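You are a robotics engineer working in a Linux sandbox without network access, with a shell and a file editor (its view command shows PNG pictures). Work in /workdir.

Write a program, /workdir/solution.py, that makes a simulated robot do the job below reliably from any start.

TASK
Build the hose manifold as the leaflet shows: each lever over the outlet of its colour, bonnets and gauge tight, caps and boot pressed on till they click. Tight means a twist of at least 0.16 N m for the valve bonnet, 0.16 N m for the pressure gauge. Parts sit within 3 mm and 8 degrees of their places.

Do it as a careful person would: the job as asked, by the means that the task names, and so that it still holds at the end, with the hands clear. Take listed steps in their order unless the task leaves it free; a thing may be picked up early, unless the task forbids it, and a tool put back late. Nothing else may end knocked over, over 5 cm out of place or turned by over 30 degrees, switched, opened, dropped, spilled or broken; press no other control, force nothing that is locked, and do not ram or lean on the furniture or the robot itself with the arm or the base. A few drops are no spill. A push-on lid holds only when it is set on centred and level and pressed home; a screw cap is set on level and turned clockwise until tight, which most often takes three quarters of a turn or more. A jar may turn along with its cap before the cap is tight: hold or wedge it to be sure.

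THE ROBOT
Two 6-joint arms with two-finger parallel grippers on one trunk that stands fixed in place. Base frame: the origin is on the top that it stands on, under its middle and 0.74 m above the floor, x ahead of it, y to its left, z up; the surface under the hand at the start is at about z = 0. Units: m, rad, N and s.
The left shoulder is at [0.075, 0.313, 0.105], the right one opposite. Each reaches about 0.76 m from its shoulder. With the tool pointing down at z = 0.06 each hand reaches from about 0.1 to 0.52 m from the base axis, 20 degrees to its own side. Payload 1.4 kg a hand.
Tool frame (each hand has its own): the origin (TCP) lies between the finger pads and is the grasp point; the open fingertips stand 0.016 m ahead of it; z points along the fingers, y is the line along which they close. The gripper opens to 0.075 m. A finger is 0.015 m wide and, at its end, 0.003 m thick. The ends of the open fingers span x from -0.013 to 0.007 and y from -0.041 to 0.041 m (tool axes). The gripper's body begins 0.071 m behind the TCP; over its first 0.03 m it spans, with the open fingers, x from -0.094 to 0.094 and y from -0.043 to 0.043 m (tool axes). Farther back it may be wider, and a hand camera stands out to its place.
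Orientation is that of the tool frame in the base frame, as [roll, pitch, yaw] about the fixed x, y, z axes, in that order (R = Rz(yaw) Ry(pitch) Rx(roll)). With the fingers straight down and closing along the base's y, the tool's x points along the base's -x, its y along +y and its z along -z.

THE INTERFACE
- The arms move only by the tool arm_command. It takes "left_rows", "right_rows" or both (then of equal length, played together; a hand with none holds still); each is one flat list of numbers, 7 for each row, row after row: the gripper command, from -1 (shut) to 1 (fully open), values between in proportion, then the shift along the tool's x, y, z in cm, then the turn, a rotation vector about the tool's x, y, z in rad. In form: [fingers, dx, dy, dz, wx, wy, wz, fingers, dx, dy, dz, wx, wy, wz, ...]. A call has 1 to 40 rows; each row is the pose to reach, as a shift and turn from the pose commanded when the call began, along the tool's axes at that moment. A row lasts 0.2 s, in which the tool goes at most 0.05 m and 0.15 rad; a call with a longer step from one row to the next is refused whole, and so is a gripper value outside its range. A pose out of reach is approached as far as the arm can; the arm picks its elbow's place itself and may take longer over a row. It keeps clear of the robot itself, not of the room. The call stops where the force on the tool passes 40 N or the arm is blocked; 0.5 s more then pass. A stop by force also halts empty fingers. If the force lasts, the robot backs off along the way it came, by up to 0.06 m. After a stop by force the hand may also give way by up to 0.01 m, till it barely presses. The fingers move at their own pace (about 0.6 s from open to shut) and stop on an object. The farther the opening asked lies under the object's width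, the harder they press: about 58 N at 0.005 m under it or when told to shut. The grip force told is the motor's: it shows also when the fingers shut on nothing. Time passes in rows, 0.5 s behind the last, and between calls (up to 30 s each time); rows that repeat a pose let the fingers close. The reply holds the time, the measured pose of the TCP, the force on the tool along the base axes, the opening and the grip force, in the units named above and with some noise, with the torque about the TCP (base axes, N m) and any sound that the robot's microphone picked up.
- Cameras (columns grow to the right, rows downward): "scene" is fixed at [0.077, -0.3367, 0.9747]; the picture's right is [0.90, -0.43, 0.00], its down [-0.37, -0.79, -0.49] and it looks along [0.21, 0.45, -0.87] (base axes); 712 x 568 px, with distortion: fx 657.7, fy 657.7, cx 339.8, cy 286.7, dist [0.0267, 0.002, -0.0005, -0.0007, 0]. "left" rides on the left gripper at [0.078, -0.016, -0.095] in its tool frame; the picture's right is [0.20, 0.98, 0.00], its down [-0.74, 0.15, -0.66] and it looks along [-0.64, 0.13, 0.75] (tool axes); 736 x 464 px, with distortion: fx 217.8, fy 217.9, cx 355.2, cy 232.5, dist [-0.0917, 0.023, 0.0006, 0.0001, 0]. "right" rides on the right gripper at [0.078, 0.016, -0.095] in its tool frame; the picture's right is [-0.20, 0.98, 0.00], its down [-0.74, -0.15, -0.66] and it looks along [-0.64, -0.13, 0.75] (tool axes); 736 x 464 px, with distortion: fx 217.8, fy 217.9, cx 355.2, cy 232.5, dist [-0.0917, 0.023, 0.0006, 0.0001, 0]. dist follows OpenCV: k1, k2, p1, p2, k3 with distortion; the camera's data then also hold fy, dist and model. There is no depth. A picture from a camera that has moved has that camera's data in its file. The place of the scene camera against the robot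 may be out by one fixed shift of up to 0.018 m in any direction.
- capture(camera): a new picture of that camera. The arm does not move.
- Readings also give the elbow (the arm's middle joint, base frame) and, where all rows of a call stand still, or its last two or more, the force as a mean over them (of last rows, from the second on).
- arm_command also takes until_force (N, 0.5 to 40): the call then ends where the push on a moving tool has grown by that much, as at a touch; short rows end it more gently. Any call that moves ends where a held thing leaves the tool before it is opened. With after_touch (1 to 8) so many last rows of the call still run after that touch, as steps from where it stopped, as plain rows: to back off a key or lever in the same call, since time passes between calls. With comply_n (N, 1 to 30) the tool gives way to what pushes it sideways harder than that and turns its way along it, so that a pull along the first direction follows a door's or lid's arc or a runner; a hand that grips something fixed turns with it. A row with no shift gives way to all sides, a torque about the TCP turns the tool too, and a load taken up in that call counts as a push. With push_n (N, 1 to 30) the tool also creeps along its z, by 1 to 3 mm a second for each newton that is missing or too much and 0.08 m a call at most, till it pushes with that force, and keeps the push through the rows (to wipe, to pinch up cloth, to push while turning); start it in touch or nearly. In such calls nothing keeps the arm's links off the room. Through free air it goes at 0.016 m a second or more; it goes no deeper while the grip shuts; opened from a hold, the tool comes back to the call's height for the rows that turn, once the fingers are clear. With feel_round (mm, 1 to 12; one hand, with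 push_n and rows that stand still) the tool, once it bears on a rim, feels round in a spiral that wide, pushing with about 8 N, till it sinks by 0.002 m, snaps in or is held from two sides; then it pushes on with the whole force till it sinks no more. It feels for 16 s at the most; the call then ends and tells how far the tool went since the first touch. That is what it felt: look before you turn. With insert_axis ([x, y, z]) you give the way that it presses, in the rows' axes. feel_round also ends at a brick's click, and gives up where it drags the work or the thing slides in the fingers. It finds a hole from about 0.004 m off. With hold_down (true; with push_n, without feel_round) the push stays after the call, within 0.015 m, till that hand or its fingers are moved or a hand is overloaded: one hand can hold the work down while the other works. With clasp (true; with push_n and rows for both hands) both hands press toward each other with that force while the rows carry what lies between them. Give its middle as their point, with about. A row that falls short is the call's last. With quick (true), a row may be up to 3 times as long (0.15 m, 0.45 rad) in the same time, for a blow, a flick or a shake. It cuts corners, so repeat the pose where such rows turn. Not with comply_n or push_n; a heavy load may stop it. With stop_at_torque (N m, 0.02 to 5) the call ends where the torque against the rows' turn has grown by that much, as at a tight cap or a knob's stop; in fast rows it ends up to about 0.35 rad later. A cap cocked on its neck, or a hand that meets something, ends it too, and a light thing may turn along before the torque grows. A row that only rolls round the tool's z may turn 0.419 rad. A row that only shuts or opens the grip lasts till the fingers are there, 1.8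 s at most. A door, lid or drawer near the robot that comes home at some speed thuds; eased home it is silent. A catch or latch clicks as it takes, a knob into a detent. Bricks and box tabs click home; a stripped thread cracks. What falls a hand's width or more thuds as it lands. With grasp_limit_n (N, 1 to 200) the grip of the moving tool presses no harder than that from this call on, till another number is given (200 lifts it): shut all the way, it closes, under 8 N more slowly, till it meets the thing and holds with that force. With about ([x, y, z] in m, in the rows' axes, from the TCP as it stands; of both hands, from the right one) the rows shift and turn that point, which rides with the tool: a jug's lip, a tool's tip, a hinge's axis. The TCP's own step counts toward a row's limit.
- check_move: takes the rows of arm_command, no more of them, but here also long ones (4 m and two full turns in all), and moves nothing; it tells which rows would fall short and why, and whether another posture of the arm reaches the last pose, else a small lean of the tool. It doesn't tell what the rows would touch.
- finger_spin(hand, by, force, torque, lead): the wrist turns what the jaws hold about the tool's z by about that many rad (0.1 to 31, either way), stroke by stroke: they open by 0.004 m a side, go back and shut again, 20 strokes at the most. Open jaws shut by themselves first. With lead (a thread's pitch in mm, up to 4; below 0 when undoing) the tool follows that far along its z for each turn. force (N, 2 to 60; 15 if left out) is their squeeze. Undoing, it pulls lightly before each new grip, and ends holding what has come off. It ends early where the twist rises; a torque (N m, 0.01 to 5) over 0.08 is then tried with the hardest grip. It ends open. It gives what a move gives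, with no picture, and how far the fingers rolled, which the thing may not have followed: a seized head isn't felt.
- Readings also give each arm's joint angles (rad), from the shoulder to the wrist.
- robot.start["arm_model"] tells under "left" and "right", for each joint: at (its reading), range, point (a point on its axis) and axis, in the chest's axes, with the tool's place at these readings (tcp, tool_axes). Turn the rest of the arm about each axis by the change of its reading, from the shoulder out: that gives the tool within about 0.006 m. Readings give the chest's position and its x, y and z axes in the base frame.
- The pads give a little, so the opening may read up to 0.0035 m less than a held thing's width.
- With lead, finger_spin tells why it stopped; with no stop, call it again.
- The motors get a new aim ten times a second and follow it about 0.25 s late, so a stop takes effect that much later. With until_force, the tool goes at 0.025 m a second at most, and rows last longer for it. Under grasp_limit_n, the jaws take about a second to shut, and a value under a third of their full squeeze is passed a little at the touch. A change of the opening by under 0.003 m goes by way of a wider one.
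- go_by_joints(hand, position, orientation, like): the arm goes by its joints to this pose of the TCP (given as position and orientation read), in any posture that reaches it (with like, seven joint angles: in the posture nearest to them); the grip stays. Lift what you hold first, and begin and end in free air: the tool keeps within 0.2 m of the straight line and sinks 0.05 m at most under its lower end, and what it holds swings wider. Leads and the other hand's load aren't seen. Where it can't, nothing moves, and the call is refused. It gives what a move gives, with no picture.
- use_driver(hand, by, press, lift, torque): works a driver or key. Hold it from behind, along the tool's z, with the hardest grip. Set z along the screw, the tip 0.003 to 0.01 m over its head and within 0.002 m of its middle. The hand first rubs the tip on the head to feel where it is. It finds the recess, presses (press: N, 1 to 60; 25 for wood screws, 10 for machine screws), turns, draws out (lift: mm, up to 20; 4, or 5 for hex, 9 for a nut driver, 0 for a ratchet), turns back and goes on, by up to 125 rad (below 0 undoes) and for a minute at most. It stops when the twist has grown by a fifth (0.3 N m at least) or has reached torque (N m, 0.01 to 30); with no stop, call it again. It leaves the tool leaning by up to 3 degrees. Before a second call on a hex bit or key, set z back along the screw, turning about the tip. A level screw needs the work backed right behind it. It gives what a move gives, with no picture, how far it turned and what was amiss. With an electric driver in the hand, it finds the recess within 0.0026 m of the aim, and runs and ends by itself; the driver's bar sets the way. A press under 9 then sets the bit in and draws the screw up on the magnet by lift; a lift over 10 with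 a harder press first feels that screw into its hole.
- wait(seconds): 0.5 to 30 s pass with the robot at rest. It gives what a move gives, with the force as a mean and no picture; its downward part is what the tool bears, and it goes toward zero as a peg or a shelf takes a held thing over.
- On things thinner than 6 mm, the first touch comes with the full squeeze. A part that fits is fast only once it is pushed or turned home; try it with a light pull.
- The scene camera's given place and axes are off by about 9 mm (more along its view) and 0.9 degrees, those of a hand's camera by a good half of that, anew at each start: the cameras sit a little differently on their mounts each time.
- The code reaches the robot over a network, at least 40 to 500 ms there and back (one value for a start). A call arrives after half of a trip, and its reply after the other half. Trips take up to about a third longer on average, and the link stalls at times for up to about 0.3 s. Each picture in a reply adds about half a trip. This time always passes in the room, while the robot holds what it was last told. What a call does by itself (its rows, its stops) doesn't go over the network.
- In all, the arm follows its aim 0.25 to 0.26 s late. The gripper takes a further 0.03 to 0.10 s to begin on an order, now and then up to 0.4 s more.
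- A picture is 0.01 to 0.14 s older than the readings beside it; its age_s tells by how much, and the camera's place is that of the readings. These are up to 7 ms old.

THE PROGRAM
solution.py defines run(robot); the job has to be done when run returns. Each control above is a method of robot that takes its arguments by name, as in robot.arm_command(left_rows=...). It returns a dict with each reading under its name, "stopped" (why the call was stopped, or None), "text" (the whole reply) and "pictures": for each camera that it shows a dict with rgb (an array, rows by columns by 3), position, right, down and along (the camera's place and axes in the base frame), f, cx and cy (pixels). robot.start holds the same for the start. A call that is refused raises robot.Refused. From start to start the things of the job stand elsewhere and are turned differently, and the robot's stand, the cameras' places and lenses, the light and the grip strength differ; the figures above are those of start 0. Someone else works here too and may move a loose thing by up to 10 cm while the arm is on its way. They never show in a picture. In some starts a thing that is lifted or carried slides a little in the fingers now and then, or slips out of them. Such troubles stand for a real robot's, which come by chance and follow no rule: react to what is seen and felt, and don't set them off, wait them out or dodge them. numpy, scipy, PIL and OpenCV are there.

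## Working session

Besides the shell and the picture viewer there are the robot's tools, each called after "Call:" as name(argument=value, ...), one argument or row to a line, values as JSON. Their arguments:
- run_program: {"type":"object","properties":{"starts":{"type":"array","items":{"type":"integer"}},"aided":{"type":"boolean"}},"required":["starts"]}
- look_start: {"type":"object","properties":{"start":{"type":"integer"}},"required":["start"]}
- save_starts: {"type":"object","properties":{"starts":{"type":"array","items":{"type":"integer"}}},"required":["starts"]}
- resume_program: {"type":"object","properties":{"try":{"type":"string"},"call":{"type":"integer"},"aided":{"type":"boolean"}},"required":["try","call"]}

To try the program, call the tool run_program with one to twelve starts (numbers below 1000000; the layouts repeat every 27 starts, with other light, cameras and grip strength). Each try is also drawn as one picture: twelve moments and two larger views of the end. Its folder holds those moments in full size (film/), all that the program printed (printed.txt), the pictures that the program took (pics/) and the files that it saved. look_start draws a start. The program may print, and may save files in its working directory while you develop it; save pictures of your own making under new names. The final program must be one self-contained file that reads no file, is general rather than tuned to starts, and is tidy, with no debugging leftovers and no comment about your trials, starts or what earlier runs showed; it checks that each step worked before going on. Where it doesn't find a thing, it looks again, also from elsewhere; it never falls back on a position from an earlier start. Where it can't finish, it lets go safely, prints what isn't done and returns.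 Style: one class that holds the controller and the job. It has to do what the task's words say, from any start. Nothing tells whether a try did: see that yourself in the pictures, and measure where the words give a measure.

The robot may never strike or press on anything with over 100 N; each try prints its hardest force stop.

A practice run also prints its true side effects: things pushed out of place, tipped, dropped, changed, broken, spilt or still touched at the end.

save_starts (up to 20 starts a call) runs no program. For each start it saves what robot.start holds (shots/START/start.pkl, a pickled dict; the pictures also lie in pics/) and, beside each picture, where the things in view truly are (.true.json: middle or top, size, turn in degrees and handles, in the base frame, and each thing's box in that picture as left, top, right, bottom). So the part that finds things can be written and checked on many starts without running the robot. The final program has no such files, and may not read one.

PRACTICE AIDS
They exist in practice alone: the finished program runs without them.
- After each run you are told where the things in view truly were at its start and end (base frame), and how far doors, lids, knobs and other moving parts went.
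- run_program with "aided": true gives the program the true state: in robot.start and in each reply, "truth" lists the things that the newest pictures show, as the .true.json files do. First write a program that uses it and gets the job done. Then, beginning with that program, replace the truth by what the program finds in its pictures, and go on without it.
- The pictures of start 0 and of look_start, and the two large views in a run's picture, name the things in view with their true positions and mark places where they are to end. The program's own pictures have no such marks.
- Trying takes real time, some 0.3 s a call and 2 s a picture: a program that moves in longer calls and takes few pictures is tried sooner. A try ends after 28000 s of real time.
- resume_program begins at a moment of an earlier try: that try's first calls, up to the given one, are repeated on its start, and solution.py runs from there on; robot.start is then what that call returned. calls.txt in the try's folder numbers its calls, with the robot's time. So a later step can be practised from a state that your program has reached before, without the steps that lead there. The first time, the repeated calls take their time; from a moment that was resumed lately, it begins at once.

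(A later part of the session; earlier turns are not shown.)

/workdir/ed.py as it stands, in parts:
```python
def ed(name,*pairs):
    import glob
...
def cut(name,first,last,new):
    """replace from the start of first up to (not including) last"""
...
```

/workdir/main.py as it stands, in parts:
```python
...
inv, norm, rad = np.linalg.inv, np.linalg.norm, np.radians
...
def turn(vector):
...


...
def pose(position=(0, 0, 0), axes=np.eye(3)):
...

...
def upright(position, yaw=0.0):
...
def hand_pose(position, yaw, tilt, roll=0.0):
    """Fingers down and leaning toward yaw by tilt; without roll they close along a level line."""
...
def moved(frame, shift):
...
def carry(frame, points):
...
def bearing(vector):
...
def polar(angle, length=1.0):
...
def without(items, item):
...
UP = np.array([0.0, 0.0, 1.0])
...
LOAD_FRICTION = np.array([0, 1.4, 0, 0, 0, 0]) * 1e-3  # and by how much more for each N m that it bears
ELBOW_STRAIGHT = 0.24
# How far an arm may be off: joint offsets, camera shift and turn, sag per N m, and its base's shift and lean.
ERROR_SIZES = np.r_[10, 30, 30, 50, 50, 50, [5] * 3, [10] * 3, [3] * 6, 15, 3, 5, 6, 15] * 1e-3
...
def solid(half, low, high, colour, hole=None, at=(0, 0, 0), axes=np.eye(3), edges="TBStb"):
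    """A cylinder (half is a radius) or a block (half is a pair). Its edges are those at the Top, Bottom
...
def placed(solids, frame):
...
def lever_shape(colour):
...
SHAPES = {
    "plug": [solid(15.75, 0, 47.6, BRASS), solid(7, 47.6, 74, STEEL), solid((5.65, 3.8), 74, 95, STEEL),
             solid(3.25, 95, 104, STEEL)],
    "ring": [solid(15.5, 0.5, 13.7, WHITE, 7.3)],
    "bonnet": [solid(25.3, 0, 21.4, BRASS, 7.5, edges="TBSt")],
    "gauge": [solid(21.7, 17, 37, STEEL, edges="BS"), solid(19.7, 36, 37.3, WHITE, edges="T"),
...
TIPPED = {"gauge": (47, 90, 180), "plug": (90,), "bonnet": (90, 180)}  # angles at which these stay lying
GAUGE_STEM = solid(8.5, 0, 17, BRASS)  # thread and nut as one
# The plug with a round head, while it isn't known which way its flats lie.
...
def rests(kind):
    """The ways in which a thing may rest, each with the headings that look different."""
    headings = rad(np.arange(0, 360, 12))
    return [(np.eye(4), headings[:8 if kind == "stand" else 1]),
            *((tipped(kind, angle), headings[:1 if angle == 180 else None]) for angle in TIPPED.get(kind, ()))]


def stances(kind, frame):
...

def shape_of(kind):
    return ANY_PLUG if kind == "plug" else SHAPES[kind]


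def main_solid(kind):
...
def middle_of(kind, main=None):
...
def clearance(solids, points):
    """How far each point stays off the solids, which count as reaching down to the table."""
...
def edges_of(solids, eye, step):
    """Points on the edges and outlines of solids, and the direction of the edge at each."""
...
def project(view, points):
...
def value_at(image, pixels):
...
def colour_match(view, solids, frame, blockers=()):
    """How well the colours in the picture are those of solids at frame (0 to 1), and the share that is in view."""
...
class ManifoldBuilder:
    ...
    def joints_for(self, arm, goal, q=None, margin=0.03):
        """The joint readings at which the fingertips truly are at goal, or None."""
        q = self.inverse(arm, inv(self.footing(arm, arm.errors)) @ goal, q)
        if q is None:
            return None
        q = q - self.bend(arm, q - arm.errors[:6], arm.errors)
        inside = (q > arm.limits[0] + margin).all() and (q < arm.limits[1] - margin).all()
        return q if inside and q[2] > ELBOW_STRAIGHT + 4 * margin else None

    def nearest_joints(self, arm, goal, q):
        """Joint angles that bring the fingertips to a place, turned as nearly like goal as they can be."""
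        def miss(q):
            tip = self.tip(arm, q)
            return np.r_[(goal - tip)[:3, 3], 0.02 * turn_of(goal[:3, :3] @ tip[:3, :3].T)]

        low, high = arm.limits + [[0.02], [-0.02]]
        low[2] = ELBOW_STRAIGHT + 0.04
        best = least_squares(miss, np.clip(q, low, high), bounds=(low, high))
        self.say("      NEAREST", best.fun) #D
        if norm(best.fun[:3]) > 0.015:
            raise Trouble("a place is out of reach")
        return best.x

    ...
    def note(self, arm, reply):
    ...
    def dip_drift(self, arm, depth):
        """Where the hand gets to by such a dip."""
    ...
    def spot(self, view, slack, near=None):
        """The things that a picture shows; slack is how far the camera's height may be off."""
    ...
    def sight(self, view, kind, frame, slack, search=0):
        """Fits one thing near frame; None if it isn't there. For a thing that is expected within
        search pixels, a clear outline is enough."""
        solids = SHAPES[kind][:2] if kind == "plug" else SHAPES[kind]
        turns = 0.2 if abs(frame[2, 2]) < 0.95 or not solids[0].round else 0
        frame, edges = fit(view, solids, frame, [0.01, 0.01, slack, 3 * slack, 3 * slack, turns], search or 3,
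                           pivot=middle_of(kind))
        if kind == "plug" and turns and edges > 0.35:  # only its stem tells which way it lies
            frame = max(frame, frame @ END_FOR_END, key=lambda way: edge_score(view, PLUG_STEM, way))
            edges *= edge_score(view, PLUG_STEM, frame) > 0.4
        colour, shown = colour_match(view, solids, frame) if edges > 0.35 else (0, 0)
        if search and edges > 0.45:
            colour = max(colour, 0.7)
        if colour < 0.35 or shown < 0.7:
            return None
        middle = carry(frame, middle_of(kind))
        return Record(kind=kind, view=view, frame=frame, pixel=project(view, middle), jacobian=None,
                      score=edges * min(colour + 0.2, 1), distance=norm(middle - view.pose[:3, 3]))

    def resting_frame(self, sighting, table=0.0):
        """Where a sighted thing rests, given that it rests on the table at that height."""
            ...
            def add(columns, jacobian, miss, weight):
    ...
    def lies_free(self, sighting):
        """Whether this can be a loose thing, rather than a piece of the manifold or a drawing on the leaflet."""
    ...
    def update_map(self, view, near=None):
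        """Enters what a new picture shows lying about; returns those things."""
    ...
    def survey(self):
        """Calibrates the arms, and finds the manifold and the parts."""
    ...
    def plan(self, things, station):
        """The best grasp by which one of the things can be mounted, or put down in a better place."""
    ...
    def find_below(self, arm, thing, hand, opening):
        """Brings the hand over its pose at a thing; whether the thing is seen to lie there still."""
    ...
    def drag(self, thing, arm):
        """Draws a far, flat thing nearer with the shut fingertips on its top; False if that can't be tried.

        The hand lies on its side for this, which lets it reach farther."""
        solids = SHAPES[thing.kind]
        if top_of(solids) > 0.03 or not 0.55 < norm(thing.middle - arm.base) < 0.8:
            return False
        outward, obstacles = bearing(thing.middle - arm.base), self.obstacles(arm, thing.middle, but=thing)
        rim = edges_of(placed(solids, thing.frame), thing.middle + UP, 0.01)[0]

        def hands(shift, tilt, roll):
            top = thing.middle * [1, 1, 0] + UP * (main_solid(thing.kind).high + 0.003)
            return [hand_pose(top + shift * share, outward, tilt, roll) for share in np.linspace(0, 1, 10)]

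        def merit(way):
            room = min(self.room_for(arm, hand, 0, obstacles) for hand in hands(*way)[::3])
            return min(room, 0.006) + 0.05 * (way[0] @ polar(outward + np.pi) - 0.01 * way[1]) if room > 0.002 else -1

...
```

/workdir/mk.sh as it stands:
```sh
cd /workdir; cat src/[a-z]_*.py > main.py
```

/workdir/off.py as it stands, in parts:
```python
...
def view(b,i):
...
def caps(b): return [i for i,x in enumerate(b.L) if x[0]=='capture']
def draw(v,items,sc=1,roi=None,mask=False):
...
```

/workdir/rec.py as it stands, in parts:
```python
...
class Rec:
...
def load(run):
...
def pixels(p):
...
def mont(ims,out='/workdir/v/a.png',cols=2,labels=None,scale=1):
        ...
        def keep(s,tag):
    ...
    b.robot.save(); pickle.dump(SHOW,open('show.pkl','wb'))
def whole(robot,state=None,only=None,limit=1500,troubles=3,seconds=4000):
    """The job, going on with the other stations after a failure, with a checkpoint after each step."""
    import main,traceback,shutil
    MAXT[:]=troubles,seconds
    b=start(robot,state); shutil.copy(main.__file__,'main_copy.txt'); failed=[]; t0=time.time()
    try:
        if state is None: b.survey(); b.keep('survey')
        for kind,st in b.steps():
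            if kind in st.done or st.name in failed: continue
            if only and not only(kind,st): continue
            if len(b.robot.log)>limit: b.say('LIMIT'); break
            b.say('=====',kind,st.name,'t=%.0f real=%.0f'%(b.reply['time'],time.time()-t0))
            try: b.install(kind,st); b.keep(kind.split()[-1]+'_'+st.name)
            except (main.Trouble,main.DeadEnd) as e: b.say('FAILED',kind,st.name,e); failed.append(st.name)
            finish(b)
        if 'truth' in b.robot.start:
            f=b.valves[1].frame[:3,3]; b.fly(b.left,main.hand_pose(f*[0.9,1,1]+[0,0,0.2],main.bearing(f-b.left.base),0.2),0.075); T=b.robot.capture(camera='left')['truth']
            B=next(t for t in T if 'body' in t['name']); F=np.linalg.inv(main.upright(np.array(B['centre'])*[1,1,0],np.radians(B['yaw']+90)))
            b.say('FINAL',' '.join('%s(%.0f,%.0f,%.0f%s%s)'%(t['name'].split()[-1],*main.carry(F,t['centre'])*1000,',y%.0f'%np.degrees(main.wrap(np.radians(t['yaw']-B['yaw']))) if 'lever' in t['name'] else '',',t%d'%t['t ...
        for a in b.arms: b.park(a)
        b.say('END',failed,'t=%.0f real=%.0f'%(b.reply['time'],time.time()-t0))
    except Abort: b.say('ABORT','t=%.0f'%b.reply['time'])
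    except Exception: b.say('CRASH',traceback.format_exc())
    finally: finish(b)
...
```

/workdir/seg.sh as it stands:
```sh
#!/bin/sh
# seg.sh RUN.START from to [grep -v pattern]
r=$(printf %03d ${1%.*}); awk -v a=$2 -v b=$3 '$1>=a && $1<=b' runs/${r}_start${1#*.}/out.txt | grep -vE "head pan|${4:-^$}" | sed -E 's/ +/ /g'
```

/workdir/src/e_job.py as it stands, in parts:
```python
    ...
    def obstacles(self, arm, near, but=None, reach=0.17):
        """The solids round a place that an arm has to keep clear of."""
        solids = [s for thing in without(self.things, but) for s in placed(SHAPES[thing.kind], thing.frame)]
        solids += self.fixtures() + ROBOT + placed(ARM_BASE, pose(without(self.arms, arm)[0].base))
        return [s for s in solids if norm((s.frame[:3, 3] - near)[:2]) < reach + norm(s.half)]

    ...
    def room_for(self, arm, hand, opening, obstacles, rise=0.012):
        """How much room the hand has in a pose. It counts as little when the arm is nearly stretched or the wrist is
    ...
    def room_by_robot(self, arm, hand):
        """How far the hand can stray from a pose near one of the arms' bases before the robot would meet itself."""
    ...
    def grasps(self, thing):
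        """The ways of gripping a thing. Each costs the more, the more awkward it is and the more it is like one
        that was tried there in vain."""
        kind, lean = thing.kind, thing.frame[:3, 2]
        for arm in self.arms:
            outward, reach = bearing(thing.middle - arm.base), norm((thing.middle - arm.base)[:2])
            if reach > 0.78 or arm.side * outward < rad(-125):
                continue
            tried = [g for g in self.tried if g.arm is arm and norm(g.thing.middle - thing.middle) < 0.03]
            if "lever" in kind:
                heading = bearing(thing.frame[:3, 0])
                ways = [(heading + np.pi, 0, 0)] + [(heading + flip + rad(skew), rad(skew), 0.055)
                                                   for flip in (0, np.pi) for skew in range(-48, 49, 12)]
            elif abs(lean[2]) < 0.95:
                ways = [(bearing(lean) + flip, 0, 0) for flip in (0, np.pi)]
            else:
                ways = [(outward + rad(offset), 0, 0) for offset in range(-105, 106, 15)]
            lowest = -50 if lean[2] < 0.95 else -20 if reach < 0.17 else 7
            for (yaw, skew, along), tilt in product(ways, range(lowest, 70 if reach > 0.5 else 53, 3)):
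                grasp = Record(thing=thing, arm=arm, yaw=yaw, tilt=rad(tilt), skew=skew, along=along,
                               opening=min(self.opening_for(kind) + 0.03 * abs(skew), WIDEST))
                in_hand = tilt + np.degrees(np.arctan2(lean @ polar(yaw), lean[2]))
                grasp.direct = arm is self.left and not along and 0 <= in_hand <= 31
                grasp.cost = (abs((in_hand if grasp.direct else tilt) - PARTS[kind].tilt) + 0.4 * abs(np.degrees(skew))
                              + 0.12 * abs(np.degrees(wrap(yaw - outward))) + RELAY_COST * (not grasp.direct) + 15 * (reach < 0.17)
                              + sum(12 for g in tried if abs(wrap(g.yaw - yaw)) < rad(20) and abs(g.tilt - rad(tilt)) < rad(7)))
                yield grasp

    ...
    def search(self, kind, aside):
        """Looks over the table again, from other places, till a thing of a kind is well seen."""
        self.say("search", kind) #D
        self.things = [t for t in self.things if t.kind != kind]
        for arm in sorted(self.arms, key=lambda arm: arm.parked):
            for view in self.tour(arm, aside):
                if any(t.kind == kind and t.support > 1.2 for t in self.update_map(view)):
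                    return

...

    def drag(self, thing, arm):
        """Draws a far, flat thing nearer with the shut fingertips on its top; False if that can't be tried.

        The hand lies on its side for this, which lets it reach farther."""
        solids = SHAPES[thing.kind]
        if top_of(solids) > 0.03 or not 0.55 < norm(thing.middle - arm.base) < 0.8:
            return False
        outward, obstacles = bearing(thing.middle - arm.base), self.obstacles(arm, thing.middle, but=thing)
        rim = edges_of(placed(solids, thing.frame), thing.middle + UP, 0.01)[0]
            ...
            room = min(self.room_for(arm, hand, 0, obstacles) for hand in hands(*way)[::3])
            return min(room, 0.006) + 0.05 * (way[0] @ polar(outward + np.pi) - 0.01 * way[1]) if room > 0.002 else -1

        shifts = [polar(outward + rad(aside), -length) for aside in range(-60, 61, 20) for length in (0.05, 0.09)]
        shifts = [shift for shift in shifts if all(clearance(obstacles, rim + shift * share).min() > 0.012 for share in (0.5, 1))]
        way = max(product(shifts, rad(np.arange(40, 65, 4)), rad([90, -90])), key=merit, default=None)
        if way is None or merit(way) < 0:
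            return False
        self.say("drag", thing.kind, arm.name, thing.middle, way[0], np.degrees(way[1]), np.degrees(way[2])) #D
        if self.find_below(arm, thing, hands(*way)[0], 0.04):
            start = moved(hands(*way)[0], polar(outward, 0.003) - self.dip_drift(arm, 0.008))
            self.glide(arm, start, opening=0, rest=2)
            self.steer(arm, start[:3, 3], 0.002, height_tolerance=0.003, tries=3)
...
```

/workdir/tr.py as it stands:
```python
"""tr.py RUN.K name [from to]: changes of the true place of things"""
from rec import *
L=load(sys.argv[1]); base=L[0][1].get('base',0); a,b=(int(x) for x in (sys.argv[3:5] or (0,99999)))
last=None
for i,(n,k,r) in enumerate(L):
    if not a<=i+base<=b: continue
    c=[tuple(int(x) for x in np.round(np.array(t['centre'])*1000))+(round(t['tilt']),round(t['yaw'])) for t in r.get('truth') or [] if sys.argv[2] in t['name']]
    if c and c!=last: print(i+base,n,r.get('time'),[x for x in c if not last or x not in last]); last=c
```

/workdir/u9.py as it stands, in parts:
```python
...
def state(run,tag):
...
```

```bash
cd /workdir && export OMP_NUM_THREADS=1 OPENBLAS_NUM_THREADS=1; cp -r src old/src_040; cat > e1.py <<'E'
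from ed import *
ed('b','''    headings = rad(np.arange(0, 360, 12))
    return [(np.eye(4), headings[:8 if kind == "stand" else 1]),
''','''    headings = rad(np.arange(0, 360, 12))
    if "lever" in kind:
        return [(np.eye(4), headings), (ON_EDGE, headings)]
    return [(np.eye(4), headings[:8 if kind == "stand" else 1]),
''','''GAUGE_STEM = ''','''ON_EDGE = pose(UP * 0.0111, turn([np.pi / 2, 0, 0]))  # a lever on its narrow side
GAUGE_STEM = ''','''def shape_of(kind):''','''def on_edge(thing):
    return "lever" in thing.kind and thing.frame[2, 2] < 0.5


def shape_of(kind):''')
ed('c','return q if inside and q[2] > ELBOW_STRAIGHT + 4 * margin else None','return q if inside and q[2] > LEAST_ELBOW + margin else None',
'low[2] = ELBOW_STRAIGHT + 0.04','low[2] = LEAST_ELBOW')
ed('a','ELBOW_STRAIGHT = 0.24\n','ELBOW_STRAIGHT, LEAST_ELBOW = 0.24, 0.33\n')
ed('e','''        solids = [s for thing in without(self.things, but) for s in placed(SHAPES[thing.kind], thing.frame)]
''','''        things = [placed(SHAPES[thing.kind], thing.frame) for thing in without(self.things, but) if thing.support > 0.45]
        solids = [s for thing in things if not but or clearance(thing, but.middle[None])[0] > 0.007 for s in thing]
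''','''        """The solids round a place that an arm has to keep clear of."""''',
'''        """The solids round a place that an arm has to keep clear of. What seems to lie in the thing but is that thing."""''',
'''            if reach > 0.78 or arm.side * outward < rad(-125):''','''            if reach > 0.78 or arm.side * outward < rad(-125) or on_edge(thing):''',
'''        self.things = [t for t in self.things if t.kind != kind]
''','''        self.things = [t for t in self.things if t.kind != kind]
        self.unsteady.add(kind)
''')
cut('e','    def drag(self, thing, arm):','''        self.say("drag", thing.kind''','''    def drag_way(self, thing, arm):
        """Hand poses that draw a far, flat thing nearer, or roll a lever off its edge; None if there are none.

        For a far thing the hand lies on its side, which lets it reach farther."""
        solids, outward = placed(SHAPES[thing.kind], thing.frame), bearing(thing.middle - arm.base)
        obstacles, rim = self.obstacles(arm, thing.middle, but=thing), edges_of(solids, thing.middle + UP, 0.01)[0]
        if on_edge(thing):
            shifts = [side * 0.025 * thing.frame[:3, 2] for side in (1, -1)]
            tilts, rolls = np.arange(8, 60, 8), (0, 45, -45, 90, -90)
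        elif rim[:, 2].max() < 0.03 and 0.55 < norm(thing.middle - arm.base) < 0.8:
            shifts = [polar(outward + rad(aside), -length) for aside in range(-60, 61, 20) for length in (0.05, 0.09)]
            tilts, rolls = np.arange(40, 65, 4), (90, -90)
        else:
            return None
        top = thing.middle * [1, 1, 0] + UP * (edges_of(placed([main_solid(thing.kind)], thing.frame), UP, 0.01)[0][:, 2].max() + 0.003)

        def hands(shift, tilt, roll):
            return [hand_pose(top + shift * share, outward, tilt, roll) for share in np.linspace(0, 1, 4)]

        def merit(way):
            room = min(self.room_for(arm, hand, 0, obstacles) for hand in hands(*way))
            return min(room, 0.006) + 0.05 * (0.1 + way[0] @ polar(outward + np.pi) - 0.01 * way[1]) if room > 0.002 else -1

        shifts = [shift for shift in shifts if all(clearance(obstacles, rim + shift * share).min() > 0.012 - 0.012 * on_edge(thing) for share in (0.5, 1))]
        ways = sorted(((merit(way), hands(*way)) for way in product(shifts, rad(tilts), rad(rolls))), key=lambda way: -way[0])
        return next((way for merit, way in ways if merit > 0 and min(self.room_by_robot(arm, hand) for hand in way[::3]) > 0), None)

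    def drag(self, thing, arm):
        """Moves a thing with the shut fingertips on its top; False if that can't be tried."""
        way = self.drag_way(thing, arm)
        if way is None:
            return False
        shift, outward = (way[-1] - way[0])[:3, 3], bearing(thing.middle - arm.base)
        self.say("drag", thing.kind, arm.name, thing.middle, shift, way[0][:3, 2]) #D
''')
E
cat ed.py; python3 e1.py; grep -n -A22 'self.say("drag"' src/e_job.py
```

```text
def ed(name,*pairs):
    import glob
    p=glob.glob(f'/workdir/src/{name}_*.py')[0]; s=open(p).read()
    for a,b in zip(pairs[::2],pairs[1::2]):
        assert s.count(a)==1,(s.count(a),a)
        s=s.replace(a,b)
    open(p,'w').write(s)
def cut(name,first,last,new):
    """replace from the start of first up to (not including) last"""
    import glob
    p=glob.glob(f'/workdir/src/{name}_*.py')[0]; s=open(p).read()
    assert s.count(first)==1,(s.count(first),first)
    i=s.index(first); j=len(s) if last is None else s.index(last,i+1)
    open(p,'w').write(s[:i]+new+s[j:])
369:        self.say("drag", thing.kind, arm.name, thing.middle, shift, way[0][:3, 2]) #D
370:        self.say("drag", thing.kind, arm.name, thing.middle, way[0], np.degrees(way[1]), np.degrees(way[2])) #D
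371-        if self.find_below(arm, thing, hands(*way)[0], 0.04):
372-            start = moved(hands(*way)[0], polar(outward, 0.003) - self.dip_drift(arm, 0.008))
373-            self.glide(arm, start, opening=0, rest=2)
374-            self.steer(arm, start[:3, 3], 0.002, height_tolerance=0.003, tries=3)
375-            self.touch_down(arm)
376-            self.say("   on top", self.tip(arm)[:3, 3] - thing.middle * [1, 1, 0]) #D
377-            self.truth(thing.kind.split()[-1]) #D
378-            top, count = self.tip(arm), round(norm(way[0]) / 0.004)
379-            path = self.joint_path(arm, [moved(top, way[0] * (i + 1) / count) for i in range(count)])
380-            self.follow(arm, [q - 10 * self.jacobian(arm, q)[2] / STIFFNESS for q in [arm.q] * 2 + path])
381-            self.say("   dragged to", (self.tip(arm) - top)[:3, 3], self.reply[arm.name + "_wrist_force"]) #D
382-            if self.tip_height(arm) > 0.5 * main_solid(thing.kind).high - 0.002:
383-                self.things = without(self.things, thing)
384-                self.enter_thing(thing.kind, moved(thing.frame, (self.tip(arm) - top)[:3, 3] * [1, 1, 0]), 10)
385-            self.rest(arm)
386-            self.glide(arm, moved(self.tip(arm), UP * 0.05))
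387-        return True
388-
389-    def pick(self, grasp):
390-        """Picks a thing up; False if it isn't where it was."""
391-        arm, thing, part = grasp.arm, grasp.thing, PARTS[grasp.thing.kind]
392-        self.say("pick", thing.kind, arm.name, thing.middle, "yaw %.0f tilt %.0f skew %.0f" % tuple(np.degrees([wrap(grasp.yaw - bearing(thing.middle - arm.base)), grasp.tilt, grasp.skew])), "room %.0f" % (1000 * grasp.room), "direct" if grasp.heading is not None else "relay") #D
```

```bash
cd /workdir && export OMP_NUM_THREADS=1 OPENBLAS_NUM_THREADS=1; cat > e1.py <<'E'
from ed import *
ed('e','''        self.say("drag", thing.kind, arm.name, thing.middle, way[0], np.degrees(way[1]), np.degrees(way[2])) #D
        if self.find_below(arm, thing, hands(*way)[0], 0.04):
            start = moved(hands(*way)[0], polar(outward, 0.003) - self.dip_drift(arm, 0.008))
''','''        if self.find_below(arm, thing, way[0], 0.04):
            start = moved(way[0], thing.middle - planned + 0.004 * way[0][:3, 2] * [1, 1, 0] - self.dip_drift(arm, 0.008))
''','shift, outward = (way[-1] - way[0])[:3, 3], bearing(thing.middle - arm.base)','shift, planned = (way[-1] - way[0])[:3, 3], thing.middle',
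'round(norm(way[0]) / 0.004)','round(norm(shift) / 0.004)','moved(top, way[0] * (i + 1) / count)','moved(top, shift * (i + 1) / count)',
'''        top = thing.middle * [1, 1, 0] + UP * (edges_of(placed([main_solid(thing.kind)], thing.frame), UP, 0.01)[0][:, 2].max() + 0.003)
''','''        top = thing.middle * [1, 1, 2] + UP * 0.001
''','''        solids, outward = placed(SHAPES[thing.kind], thing.frame), bearing(thing.middle - arm.base)
        obstacles, rim = self.obstacles(arm, thing.middle, but=thing), edges_of(solids, thing.middle + UP, 0.01)[0]
''','''        outward, obstacles = bearing(thing.middle - arm.base), self.obstacles(arm, thing.middle, but=thing)
        rim = edges_of(placed(SHAPES[thing.kind], thing.frame), thing.middle + UP, 0.01)[0]
''','top = thing.middle * [1, 1, 2] + UP * 0.001','top = thing.middle * [1, 1, 0] + UP * (rim[:, 2].max() + 0.002)',
'tilts, rolls = np.arange(8, 60, 8), (0, 45, -45, 90, -90)','gap, tilts, rolls = 0, np.arange(8, 60, 8), (0, 45, -45, 90, -90)',
'tilts, rolls = np.arange(40, 65, 4), (90, -90)','gap, tilts, rolls = 0.012, np.arange(40, 65, 4), (90, -90)',
'> 0.012 - 0.012 * on_edge(thing) for share','> gap for share')
E
python3 e1.py; sh mk.sh; cat > w8.py <<'E'
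from u9 import *
b=state('40.41','lever_blue'); b.unsteady.add('yellow lever'); b.room_by_robot=lambda a,h:1; ims=[]
b.things=[t for t in b.things if t.kind!='yellow lever']
for i in [i for i in caps(b) if 896<=i<=1030]:
    v=view(b,i); m=np.array([0.093,0.003,0.01])
    if not value_at(v.open,project(v,m[None]))[0] or carry(inv(v.pose),m)[2]<0.05 or norm(v.pose[:3,3]-m)>0.5: continue
    S=[s for s in b.spot(v,0.004) if norm(b.resting_frame(s)[:3,3]-m)<0.08]
    print(i,v.arm.name,'d %.2f'%norm(v.pose[:3,3]-m),[(s.kind,'%.2f'%s.score,'%.1f'%s.frame[2,2],(1000*b.resting_frame(s)[:2,3]).round().tolist(),'%.0f'%np.degrees(bearing(s.frame[:3,0]))) for s in S])
    b.update_map(v)
t=max((t for t in b.things if t.kind=='yellow lever'),key=lambda t:t.support); print(t.middle,t.support,on_edge(t))
for a in b.arms: t0=time.time(); w=b.drag_way(t,a); print(None if w is None else (w[0].round(3),w[-1][:3,3]),time.time()-t0)
# flat levers with the on-edge guess switched on
for run in ('40.41','40.45','40.27'):
  b=state(run,'survey'); b.unsteady|={c+' lever' for c in ('green','yellow','blue')}; n=[0,0]
  for i in caps(b)[:12]:
    for s in b.spot(view(b,i),0.004):
        if 'lever' in s.kind and s.score>0.4 and b.lies_free(s): n[int(s.frame[2,2]<0.5)]+=1
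  print(run,n)
b=state('40.42','bonnet_blue'); b.room_by_robot=lambda a,h:1; t=[t for t in b.things if t.kind=='bonnet'][0]; g=b.plan([t],b.valves[1]); print(g and (np.degrees(g.tilt),g.room), b.drag_way(t,b.left))
E
python3 w8.py
```

```text
898 left d 0.32 [('yellow lever', '0.40', '0.0', [82.0, -32.0], '83')]
904 left d 0.47 [('yellow lever', '0.36', '1.0', [83.0, -36.0], '79')]
939 right d 0.32 [('yellow lever', '0.49', '-0.0', [83.0, -34.0], '86')]
963 right d 0.34 [('yellow lever', '0.53', '-0.0', [83.0, -35.0], '86')]
1017 left d 0.21 [('yellow lever', '0.36', '-0.0', [82.0, -34.0], '84')]
1019 left d 0.28 [('yellow lever', '0.55', '0.0', [83.0, -33.0], '86')]
1022 left d 0.16 [('yellow lever', '0.41', '-0.0', [83.0, -32.0], '86')]
1024 left d 0.21 []
1026 left d 0.28 [('yellow lever', '0.54', '-0.0', [83.0, -33.0], '85')]
1029 left d 0.16 []
[0.0951 0.0265 0.0111] 1.437007 True
(array([[-0.784,  0.619,  0.052,  0.095],
       [ 0.551,  0.731, -0.403,  0.027],
       [-0.288, -0.288, -0.914,  0.024],
       [ 0.   ,  0.   ,  0.   ,  1.   ]]), array([0.0702, 0.0283, 0.0242])) 0.6298553943634033
(array([[-0.106, -0.994,  0.015,  0.095],
       [-0.985,  0.107,  0.138,  0.027],
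       [-0.139,  0.   , -0.99 ,  0.024],
       [ 0.   ,  0.   ,  0.   ,  1.   ]]), array([0.1201, 0.0247, 0.0242])) 0.2118840217590332
40.41 [22, 2]
40.45 [16, 0]
40.27 [22, 1]
None [array([[ 0.5288, -0.5679,  0.6307,  0.6141],
       [-0.8488, -0.3538,  0.393 ,  0.6451],
       [-0.    , -0.7431, -0.6691,  0.0234],
       [ 0.    ,  0.    ,  0.    ,  1.    ]]), array([[ 0.5288, -0.5679,  0.6307,  0.5847],
       [-0.8488, -0.3538,  0.393 ,  0.6389],
       [-0.    , -0.7431, -0.6691,  0.0234],
       [ 0.    ,  0.    ,  0.    ,  1.    ]]), array([[ 0.5288, -0.5679,  0.6307,  0.5554],
       [-0.8488, -0.3538,  0.393 ,  0.6327],
       [-0.    , -0.7431, -0.6691,  0.0234],
       [ 0.    ,  0.    ,  0.    ,  1.    ]]), array([[ 0.5288, -0.5679,  0.6307,  0.526 ],
       [-0.8488, -0.3538,  0.393 ,  0.6265],
       [-0.    , -0.7431, -0.6691,  0.0234],
       [ 0.    ,  0.    ,  0.    ,  1.    ]])]
```

```bash
cd /workdir && export OMP_NUM_THREADS=1 OPENBLAS_NUM_THREADS=1; cat > w9.py <<'E'
from u9 import *
b=state('40.41','lever_blue'); V=[view(b,i) for i in (898,904,939,963,1017,1019,1022,1024,1029,1057)]; ims=[]
f0=upright((0.083,-0.034,0),rad(86))@ON_EDGE@pose((0,0,0)); f0=upright((0.0951,0.0265,0),rad(86))@pose(-carry(ON_EDGE,middle_of('yellow lever'))*[1,1,0])@ON_EDGE
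for name,(hy,lo,hi,e) in dict(old=(9.3,2,13,'TB'),a=(7.5,0,15,'TB'),b=(8.3,0.3,14.7,'TB'),c=(9,0.5,14.5,'TBS'),d=(7.5,0.5,14.5,'TBS'),e=(8.5,1,14,'TBS')).items():
    S=lever_shape(BRASS)[:2]+[solid((27.3,hy),lo,hi,BRASS,at=(60.3,0,0),edges=e)]; out=[]
    for v in V:
        f,s=fit(v,S,f0,[0.01,0.01,0.004,0.012,0.012,0.2],8,pivot=middle_of('yellow lever')); out.append('%.2f/%.2f'%(s,colour_match(v,S,f)[0]))
        if name in('old','b') and v.i in (963,1017,1019,1022):
            px=project(v,carry(f,(.04,0,.007))); ims.append(draw(v,[(S,f)],3,(px[0]-55,px[1]-55,110,110)))
    print(name,*out)
mont(ims,cols=4)
E
python3 w9.py
```

```text
old 0.45/0.91 0.62/0.91 0.47/0.94 0.61/0.96 0.39/0.89 0.55/0.91 0.40/0.86 0.30/0.85 0.31/0.84 0.56/0.93
a 0.58/0.97 0.69/0.95 0.74/0.97 0.76/0.97 0.63/0.95 0.79/0.94 0.62/0.95 0.42/0.95 0.56/0.95 0.74/0.95
b 0.62/0.97 0.77/0.95 0.75/0.98 0.80/0.98 0.55/0.95 0.73/0.94 0.60/0.95 0.41/0.91 0.55/0.95 0.69/0.95
c 0.57/0.96 0.74/0.97 0.75/0.97 0.78/0.98 0.53/0.93 0.66/0.94 0.51/0.94 0.41/0.93 0.49/0.94 0.66/0.96
d 0.54/0.97 0.76/0.94 0.74/0.95 0.79/0.99 0.54/0.94 0.72/0.92 0.54/0.95 0.37/0.94 0.50/0.95 0.73/0.94
e 0.54/0.95 0.79/0.93 0.70/0.94 0.76/0.97 0.41/0.92 0.63/0.93 0.42/0.92 0.35/0.90 0.34/0.92 0.67/0.94
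```

View /workdir/v/a.png

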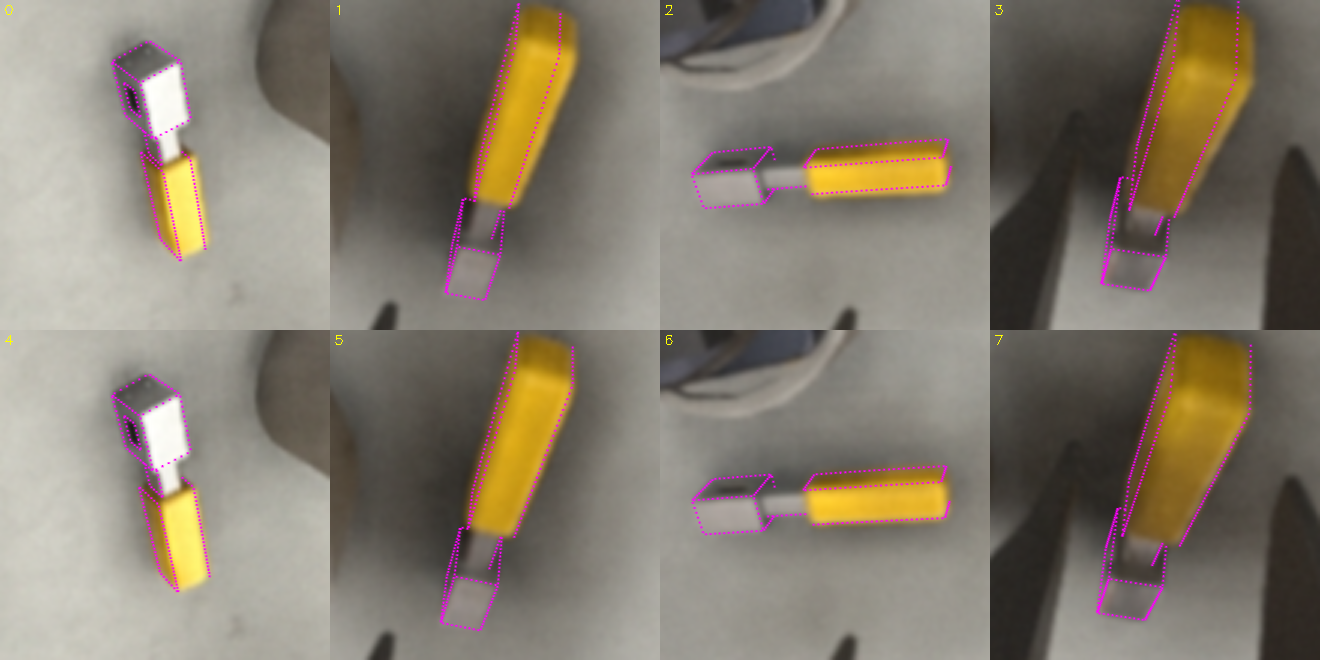

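```bash
cd /workdir && export OMP_NUM_THREADS=1 OPENBLAS_NUM_THREADS=1; cat > e1.py <<'E'
from ed import *
ed('b','''def on_edge(thing):
    return "lever" in thing.kind and thing.frame[2, 2] < 0.5
''','''def on_edge(kind, frame):
    return "lever" in kind and frame[2, 2] < 0.5


def lying_shape(kind, frame):
    """The solids by which a thing that rests at frame is told best."""
    if on_edge(kind, frame):  # its handle is rounded
        return [*SHAPES[kind][:2], solid((27.3, 7.8), 0, 15, main_solid(kind).colour, at=(60.3, 0, 0), edges="TB")]
    return SHAPES[kind][:2 if kind == "plug" else None]
''')
ed('d','''        solids = SHAPES[kind][:2] if kind == "plug" else SHAPES[kind]
''','''        solids = lying_shape(kind, frame)
''')
ed('e','or on_edge(thing):','or on_edge(kind, thing.frame):','if on_edge(thing):','if on_edge(thing.kind, thing.frame):')
E
python3 e1.py; sh mk.sh; sed -i 's/on_edge(t))/on_edge(t.kind,t.frame))/; $d' w8.py; sed -i "s/n\[int(s.frame\[2,2\]<0.5)\]+=1/n[int(s.frame[2,2]<0.5)]+=1; s.frame[2,2]<0.5 and print('  edge %.2f d %.2f'%(s.score,s.distance))/" w8.py; python3 w8.py | grep -v "^ *\[" 
```

```text
898 left d 0.32 [('yellow lever', '0.58', '0.0', [82.0, -34.0], '84')]
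904 left d 0.47 [('yellow lever', '0.42', '0.0', [80.0, -28.0], '80')]
939 right d 0.32 [('yellow lever', '0.75', '-0.0', [83.0, -35.0], '85')]
963 right d 0.34 [('yellow lever', '0.78', '0.0', [83.0, -34.0], '84')]
1017 left d 0.21 [('yellow lever', '0.62', '0.0', [82.0, -35.0], '85')]
1019 left d 0.28 [('yellow lever', '0.78', '0.0', [83.0, -33.0], '85')]
1022 left d 0.16 [('yellow lever', '0.63', '-0.0', [83.0, -33.0], '84')]
1024 left d 0.21 [('yellow lever', '0.43', '0.0', [83.0, -33.0], '85')]
1026 left d 0.28 [('yellow lever', '0.76', '0.0', [83.0, -33.0], '85')]
1029 left d 0.16 [('yellow lever', '0.58', '-0.0', [83.0, -33.0], '84')]
(array([[-0.118,  0.992,  0.053,  0.096],
(array([[-0.108, -0.994,  0.015,  0.096],
  edge 0.48 d 0.49
  edge 0.64 d 0.32
  edge 0.75 d 0.47
  edge 0.60 d 0.39
40.41 [21, 4]
  edge 0.54 d 0.40
  edge 0.72 d 0.54
  edge 0.41 d 0.39
  edge 0.57 d 0.52
40.45 [14, 4]
  edge 0.68 d 0.38
  edge 0.50 d 0.38
40.27 [22, 2]
```

```bash
cd /workdir && cat > e1.py <<'E'
s=open('rec.py').read()
s=s.replace("def whole(robot,state=None,only=None,limit=1500,troubles=3,seconds=4000):","def whole(robot,state=None,only=None,limit=1500,troubles=3,seconds=4000,prep=None):")
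s=s.replace("        if state is None: b.survey(); b.keep('survey')\n","        if state is None: b.survey(); b.keep('survey')\n        if prep: prep(b)\n")
s+='''def sync(b,forget=None):
    for a in b.arms: b.note(a,b.robot.start); b.note(a,b.robot.start); a.in_step=False; a.parked=False; a.aim=a.q
    b.things=[t for t in b.things if t.kind!=forget]
'''
open('rec.py','w').write(s)
E
python3 e1.py; sed -n 886,892p runs/040_start41/calls.txt | cut -c1-100; cat > solution.py <<'E'
import sys; sys.path.insert(0,'/workdir')
from main import *
import rec
def run(robot): rec.whole(robot, state=('40.41','lever_blue'), only=lambda k,s:k=='yellow lever', troubles=3, seconds=3600, limit=2500, prep=lambda b:rec.sync(b,'yellow lever'))
E
```

```text
886 1661.8 s capture
887 1664.9 s arm_command
888 1665.1 s capture
889 1669.5 s arm_command
890 1669.8 s capture
891 1673.4 s arm_command
892 1673.7 s capture
```

Call:
resume_program(
  try="040_start41",
  call=889,
  aided=true,
)

```text
start 41: the program ran to its end; ended at 1946 s after 142 calls; force stops 0; side effects: none; picture: runs/041_start41/film.png
truly, at the start (base frame, m): manifold body middle [0.449, 0.231, 0.04], turned -86.0 degrees; valve plug middle [0.333, 0.428, 0.052], turned 169.0 degrees; gland ring middle [0.569, 0.614, 0.007], turned 105.0 degrees; spacer collar middle [0.215, 0.02, 0.005], turned 155.0 degrees; valve lever middle [0.416, -0.158, 0.008], turned 128.0 degrees; valve plug middle [0.284, 0.104, 0.052], turned -19.0 degrees; gland ring middle [0.213, 0.669, 0.007], turned 67.0 degrees; spacer collar middle [0.192, 0.232, 0.005], turned -79.0 degrees; valve lever middle [0.352, -0.331, 0.008], turned 6.0 degrees; valve plug middle [0.619, 0.457, 0.052], turned 179.0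 degrees; gland ring middle [0.348, 0.612, 0.007], turned -163.0 degrees; spacer collar middle [0.269, 0.013, 0.005], turned -137.0 degrees; valve lever middle [0.532, -0.085, 0.008], turned -131.0 degrees; valve bonnet middle [0.183, 0.326, 0.011], turned -140.0 degrees; stem cap middle [0.457, -0.291, 0.007], turned 31.0 degrees; valve bonnet middle [0.543, 0.467, 0.011], turned 144.0 degrees
truly, at the end (base frame, m): manifold body middle [0.449, 0.231, 0.04], turned -86.0 degrees; valve plug middle [0.419, 0.229, 0.068], turned 93.0 degrees; spacer collar middle [0.426, 0.134, 0.088], turned -170.0 degrees; valve lever middle [0.416, -0.158, 0.008], turned 128.0 degrees; valve plug middle [0.426, 0.134, 0.068], turned -86.0 degrees; spacer collar middle [0.411, 0.324, 0.088], turned -78.0 degrees; valve lever middle [0.382, 0.227, 0.097], turned 93.0 degrees; valve plug middle [0.411, 0.324, 0.068], turned 171.0 degrees; spacer collar middle [0.419, 0.229, 0.088], turned -99.0 degrees; valve lever middle [0.389, 0.131, 0.099], turned -86.0 degrees; valve bonnet middle [0.412, 0.324, 0.073], turned -161.0 degrees; stem cap middle [0.457, -0.291, 0.007], turned 31.0 degrees; valve bonnet middle [0.419, 0.229, 0.073], turned 131.0 degrees; valve bonnet middle [0.426, 0.134, 0.073], turned 138.0 degrees; stem cap middle [0.381, -0.03, 0.007], turned -171.0 degrees; pressure gauge middle [0.501, 0.235, 0.089], turned -25.0 degrees
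```

```bash
cd /workdir && ./seg.sh 41.41 0 2000 "steer|touch|check|station" | cut -c1-130; python3 tr.py 41.41 lever | awk '{$1="";$2="";$3=""; print}' | uniq | grep -v "\[\]" | cut -c1-120 | head -20
```

```text
855 ===== yellow lever yellow t=1670 real=0
862 flats 0.0067
862 TRUTH plug [0.419, 0.23, 0.068] 94 0 [0.016, 0.12]
863 search yellow lever
915 drag yellow lever left [94.8 25.5 11.1] [-24.9 2.3 0.0] [51.2 -403.5 -913.5]
918 look1 [-0.0 -0.8 0.0] 0.78
924 on top [-5.6 1.4 21.4]
924 TRUTH lever [0.091, 0.003, 0.012] -9 105 [-0.001, 0.026]
925 dragged to [-22.9 29.2 -18.4] [2.3, -1.3, 0.8]
927 drag yellow lever left [94.4 24.7 11.1] [-24.9 2.2 0.0] [50.5 -403.6 -913.5]
929 gone
929 pick yellow lever left [92.2 26.9 7.5] yaw -23 tilt 28 skew 0 room 5 relay
931 look1 [0.1 -0.3 -0.0] 0.67
934 look2 [-0.0 0.1 0.0] 0.69 depth z 1.6
941 TOUCH left 0.5 r 0.28 [-0.3 -2.0 0.9]
942 width 0.0192 [-46.8 -0.3 25.6]
944 held 0.69 [-46.5 1.1 25.5] axis [15.6 14.0]
944 put down yellow lever [140.0 620.0 0.0] 0 [0.0 0.0 1000.0]
947 held 0.78 [-46.5 1.0 25.6] axis [-0.2 9.9]
953 pick yellow lever left [124.1 555.8 7.5] yaw 0 tilt 10 skew 0 room 56 direct
955 look1 [-1.0 1.1 0.0] 0.70
957 look2 [0.4 -0.1 0.0] 0.58 depth z 1.0
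963 TOUCH left -0.5 r 0.33 [-0.7 1.5 0.6]
964 width 0.0222 [0.3 0.0 1.0]
966 held 0.49 [0.6 0.7 1.2] axis [31.3 -14.5]
968 held 0.56 [0.4 1.6 0.9] axis [-6.4 -9.7]
972 held 0.60 [0.4 1.8 0.8] axis [12.4 -27.9]
977 peck yellow lever 120 0 (0, 0) [0.4 0.0 -8.4] lag [19.5]
979 pull 7.6 [-0.3, 0.7, -4.2]
981 held 0.68 [0.3 2.0 0.7] axis [27.1 -57.1]
989 peck yellow lever 111 0 (0, 0) [0.3 0.9 -7.4] lag [22.8]
990 lowered [0.8 2.7 94.3]
993 CHECK yellow lever 0.85 [-0.1 0.1 -0.8] heading -1.1 0.85 0.80 0.59 0.44
993 TRUTH lever [0.382, 0.227, 0.097] 93 176 [0.086, 0.108]
995 FINAL ring(-30,94,71) ring(-30,0,71) ring(-29,-95,71) collar(-30,-95,88) collar(-31,95,88) collar(-30,0,88) bonnet(-30,95,73) 
997 END [] t=1946 real=189
   [(416, -158, 8, 0, 128), (93, 3, 11, 90, -96), (389, 131, 99, 4, -86)]
   [(93, 3, 11, 90, -89)]
   [(91, 3, 12, 104, -9)]
   [(91, 3, 12, 105, -9)]
   [(87, 6, 8, 180, -16)]
   [(86, 6, 8, 179, -15)]
   [(86, 3, 39, 180, -15)]
   [(237, 533, 147, 178, 139)]
   [(127, 581, 34, 178, 166)]
   [(128, 582, 34, 178, 166)]
   [(127, 581, 15, 179, 166)]
   [(126, 579, 10, 178, 166)]
   [(126, 579, 8, 177, 166)]
   [(126, 579, 8, 180, 166)]
   [(126, 579, 8, 180, 167)]
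   [(126, 580, 37, 180, 167)]
   [(126, 580, 38, 180, 167)]
   [(381, 226, 142, 178, 94)]
   [(381, 225, 135, 177, 94)]
   [(381, 226, 135, 177, 94)]
```

```bash
cd /workdir && export OMP_NUM_THREADS=1 OPENBLAS_NUM_THREADS=1; grep -hE "TRUTH lever" runs/038_start89/out.txt | cut -c1-90 | sort -k3 -u | tail -5; grep -h "TRUTH lever" runs/040*/out.txt | awk '$6+0>0.09{print $6,$8,$9,$10}' | sort | uniq -c; grep -E "look1|look2|held|CHECK" runs/040_start41/out.txt | awk '$1>779 && $1<880' | cut -c1-60; cat vw.py; python3 - <<'E'
from rec import *
L=load('41.41'); print([ (i+854) for i,x in enumerate(L) if x[0]=='capture'][-16:])
print([t for t in L[-3][2]['truth'] if 'lever' in t['name']])
E
```

```text
980     TRUTH lever [0.4, 0.174, 0.099] -90 4 [0.088, 0.11]
1155     TRUTH lever [0.401, 0.269, 0.099] -90 4 [0.088, 0.11]
1092     TRUTH lever [0.402, 0.364, 0.097] 90 176 [0.086, 0.108]
      4 0.099] 4 [0.088, 0.111]
     44 0.099] 4 [0.088, 0.11]
      1 0.101] 4 [0.09, 0.112]
      1 0.1] 4 [0.088, 0.111]
      1 0.1] 4 [0.089, 0.112]
801    look1 [1.6 -0.4 -0.0] 0.71
803    look2 [-1.2 1.1 -0.0] 0.60 depth z -1.3
816     held 0.65 [-43.4 0.5 24.1] axis [-12.8 -17.1]
818     held 0.64 [-43.4 0.5 24.1] axis [3.7 17.5]
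827    look1 [-2.0 0.9 0.0] 0.61
829    look2 [0.3 -0.6 -0.0] 0.58 depth z -1.8
839     held 0.49 [3.7 1.1 2.2] axis [12.4 -23.0]
841     held 0.53 [3.9 0.3 2.5] axis [29.0 -8.4]
844     held 0.58 [4.1 0.2 2.6] axis [41.3 -16.0]
849     held 0.48 [4.5 0.2 2.9] axis [44.6 -29.0]
855   CHECK blue lever 0.86 [0.2 -0.3 1.4] heading 0.4  0.84
866    look1 [-0.3 0.4 0.0] 0.74
868    look2 [0.8 -0.5 0.0] 0.58 depth z -1.0
877     held 0.56 [56.9 0.6 -7.1] axis [-5.1 18.7]
879    >> stopped in row 1 (right hand): the held thing left
"""vw.py RUN.K:call[:x,y,half] ... -> raw pictures with overlays"""
from rec import *
ims=[];lab=[];cache={}
cols=int(sys.argv[1]); W=1440//cols
for a in sys.argv[2:]:
    r,i,*roi=a.split(':')
    if r not in cache: cache[r]=load(r),pickle.load(open(rundir(r)+'/show.pkl','rb'))
    L,S=cache[r]; base=L[0][1].get('base',0); i=min((j for j,x in enumerate(L) if x[0]=='capture'),key=lambda j:abs(j+base-int(i)))
    im=pixels(list(L[i][2]['pictures'].values())[0])['rgb']; P=[p for j,p in S if j==i and len(p)]; x=y=0
    if roi:
        v=eval(roi[0]); cx,cy,h=v if not np.isscalar(v) else (*((P[0].max(0)+P[0].min(0))/2 if P else (360,195)),v)
        x=int(np.clip(cx-h,0,736-2*h)); y=int(np.clip(cy-h,0,464-2*h)); im=im[y:y+2*h,x:x+2*h]
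    sc=W/im.shape[1]; im=cv2.resize(im,None,fx=sc,fy=sc,interpolation=cv2.INTER_CUBIC if sc>1 else cv2.INTER_AREA)
    for k,px in enumerate(P):
        for p in px: cv2.circle(im,tuple(int(k) for k in np.round(((p-[x,y]+.5)*sc-.5)*16)),6,[(255,0,255),(0,255,255),(0,255,0)][k%3],-1,cv2.LINE_AA,4)
    ims.append(im); lab.append(f'{r}:{i+base}')
mont(ims,cols=cols,labels=lab)
[912, 914, 917, 928, 930, 933, 943, 946, 954, 956, 965, 967, 971, 980, 992, 994]
[{'name': 'valve lever', 'centre': [0.416, -0.158, 0.008], 'size': [0.023, 0.102, 0.016], 'yaw': 128.0, 'tilt': 0, 'foot_top_z': [0.0, 0.016]}, {'name': 'valve lever', 'centre': [0.382, 0.227, 0.097], 'size': [0.023, 0.102, 0.016], 'yaw': 93.0, 'tilt': 176, 'foot_top_z': [0.086, 0.108]}, {'name': 'valve lever', 'centre': [0.389, 0.131, 0.099], 'size': [0.023, 0.102, 0.016], 'yaw': -86.0, 'tilt': 4, 'foot_top_z': [0.088, 0.11]}]
```

```bash
cd /workdir && export OMP_NUM_THREADS=1 OPENBLAS_NUM_THREADS=1; grep -E "lever|look|held" runs/038_start89/out.txt | awk '$1>980 && $1<1095' | grep -vE "TRUTH|peck" | cut -c1-90; python3 - <<'E'
from rec import *
import pickle
L=load('41.41'); A=load('40.41')
def crop(L,i,cx,cy,h):
    im=pixels(list(L[i][2]['pictures'].values())[0])['rgb']; return cv2.resize(im[max(cy-h,0):cy+h,cx-h:cx+h],None,fx=240/h,fy=240/h,interpolation=cv2.INTER_CUBIC)
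mont([crop(L,955-855,355,130,80),crop(L,957-855,355,150,90),crop(L,966-855,355,150,100),crop(A,827,355,130,80),crop(A,829,355,150,90),crop(A,839,355,150,100)],cols=3)
E
```

```text
987 pick green lever left [160.3 36.1 7.5] yaw -64 tilt 10 skew 0 room 9 direct
989    look1 [0.4 -0.8 0.0] 0.58
991    look2 [0.8 0.4 0.0] 0.62 depth z -1.7
999     held 0.55 [3.7 1.1 1.7] axis [-29.3 -2.4]
1000    >> stopped in row 14 (left hand): the held thing left the tool; the commanded pose
1000 TROUBLE the green lever slipped out of the fingers
1007   CHECK green lever 0.24 [-0.1 0.1 -0.2] heading 1.9  0.24 0.23 0.19 0.13
1009   CHECK green lever 0.16 [0.0 -0.1 -2.8] heading 1.5  0.16 0.10 0.04 0.00
1011   CHECK green lever 0.18 [-0.0 0.2 -3.3] heading -1.4  0.18 0.17 0.14 0.13
1018 search green lever
1059 pick green lever left [235.7 -75.5 7.5] yaw -17 tilt 10 skew 0 room 21 direct
1062    look1 [0.2 -0.4 0.0] 0.77
1064    look2 [2.1 0.1 0.0] 0.61 depth z 1.3
1073     held 0.57 [1.1 0.9 0.9] axis [-23.8 2.6]
1075     held 0.51 [1.6 0.9 1.3] axis [-16.4 -10.4]
1078     held 0.54 [1.6 1.1 1.2] axis [-33.9 -3.6]
1086     held 0.57 [1.6 1.1 1.2] axis [-5.8 -2.0]
1092   CHECK green lever 0.88 [0.5 -0.3 -0.9] heading 0.2  0.88 0.69 0.57 0.55
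1092 == checkpoint lever_green
1092 ===== yellow lever yellow t=1868 real=2196
```

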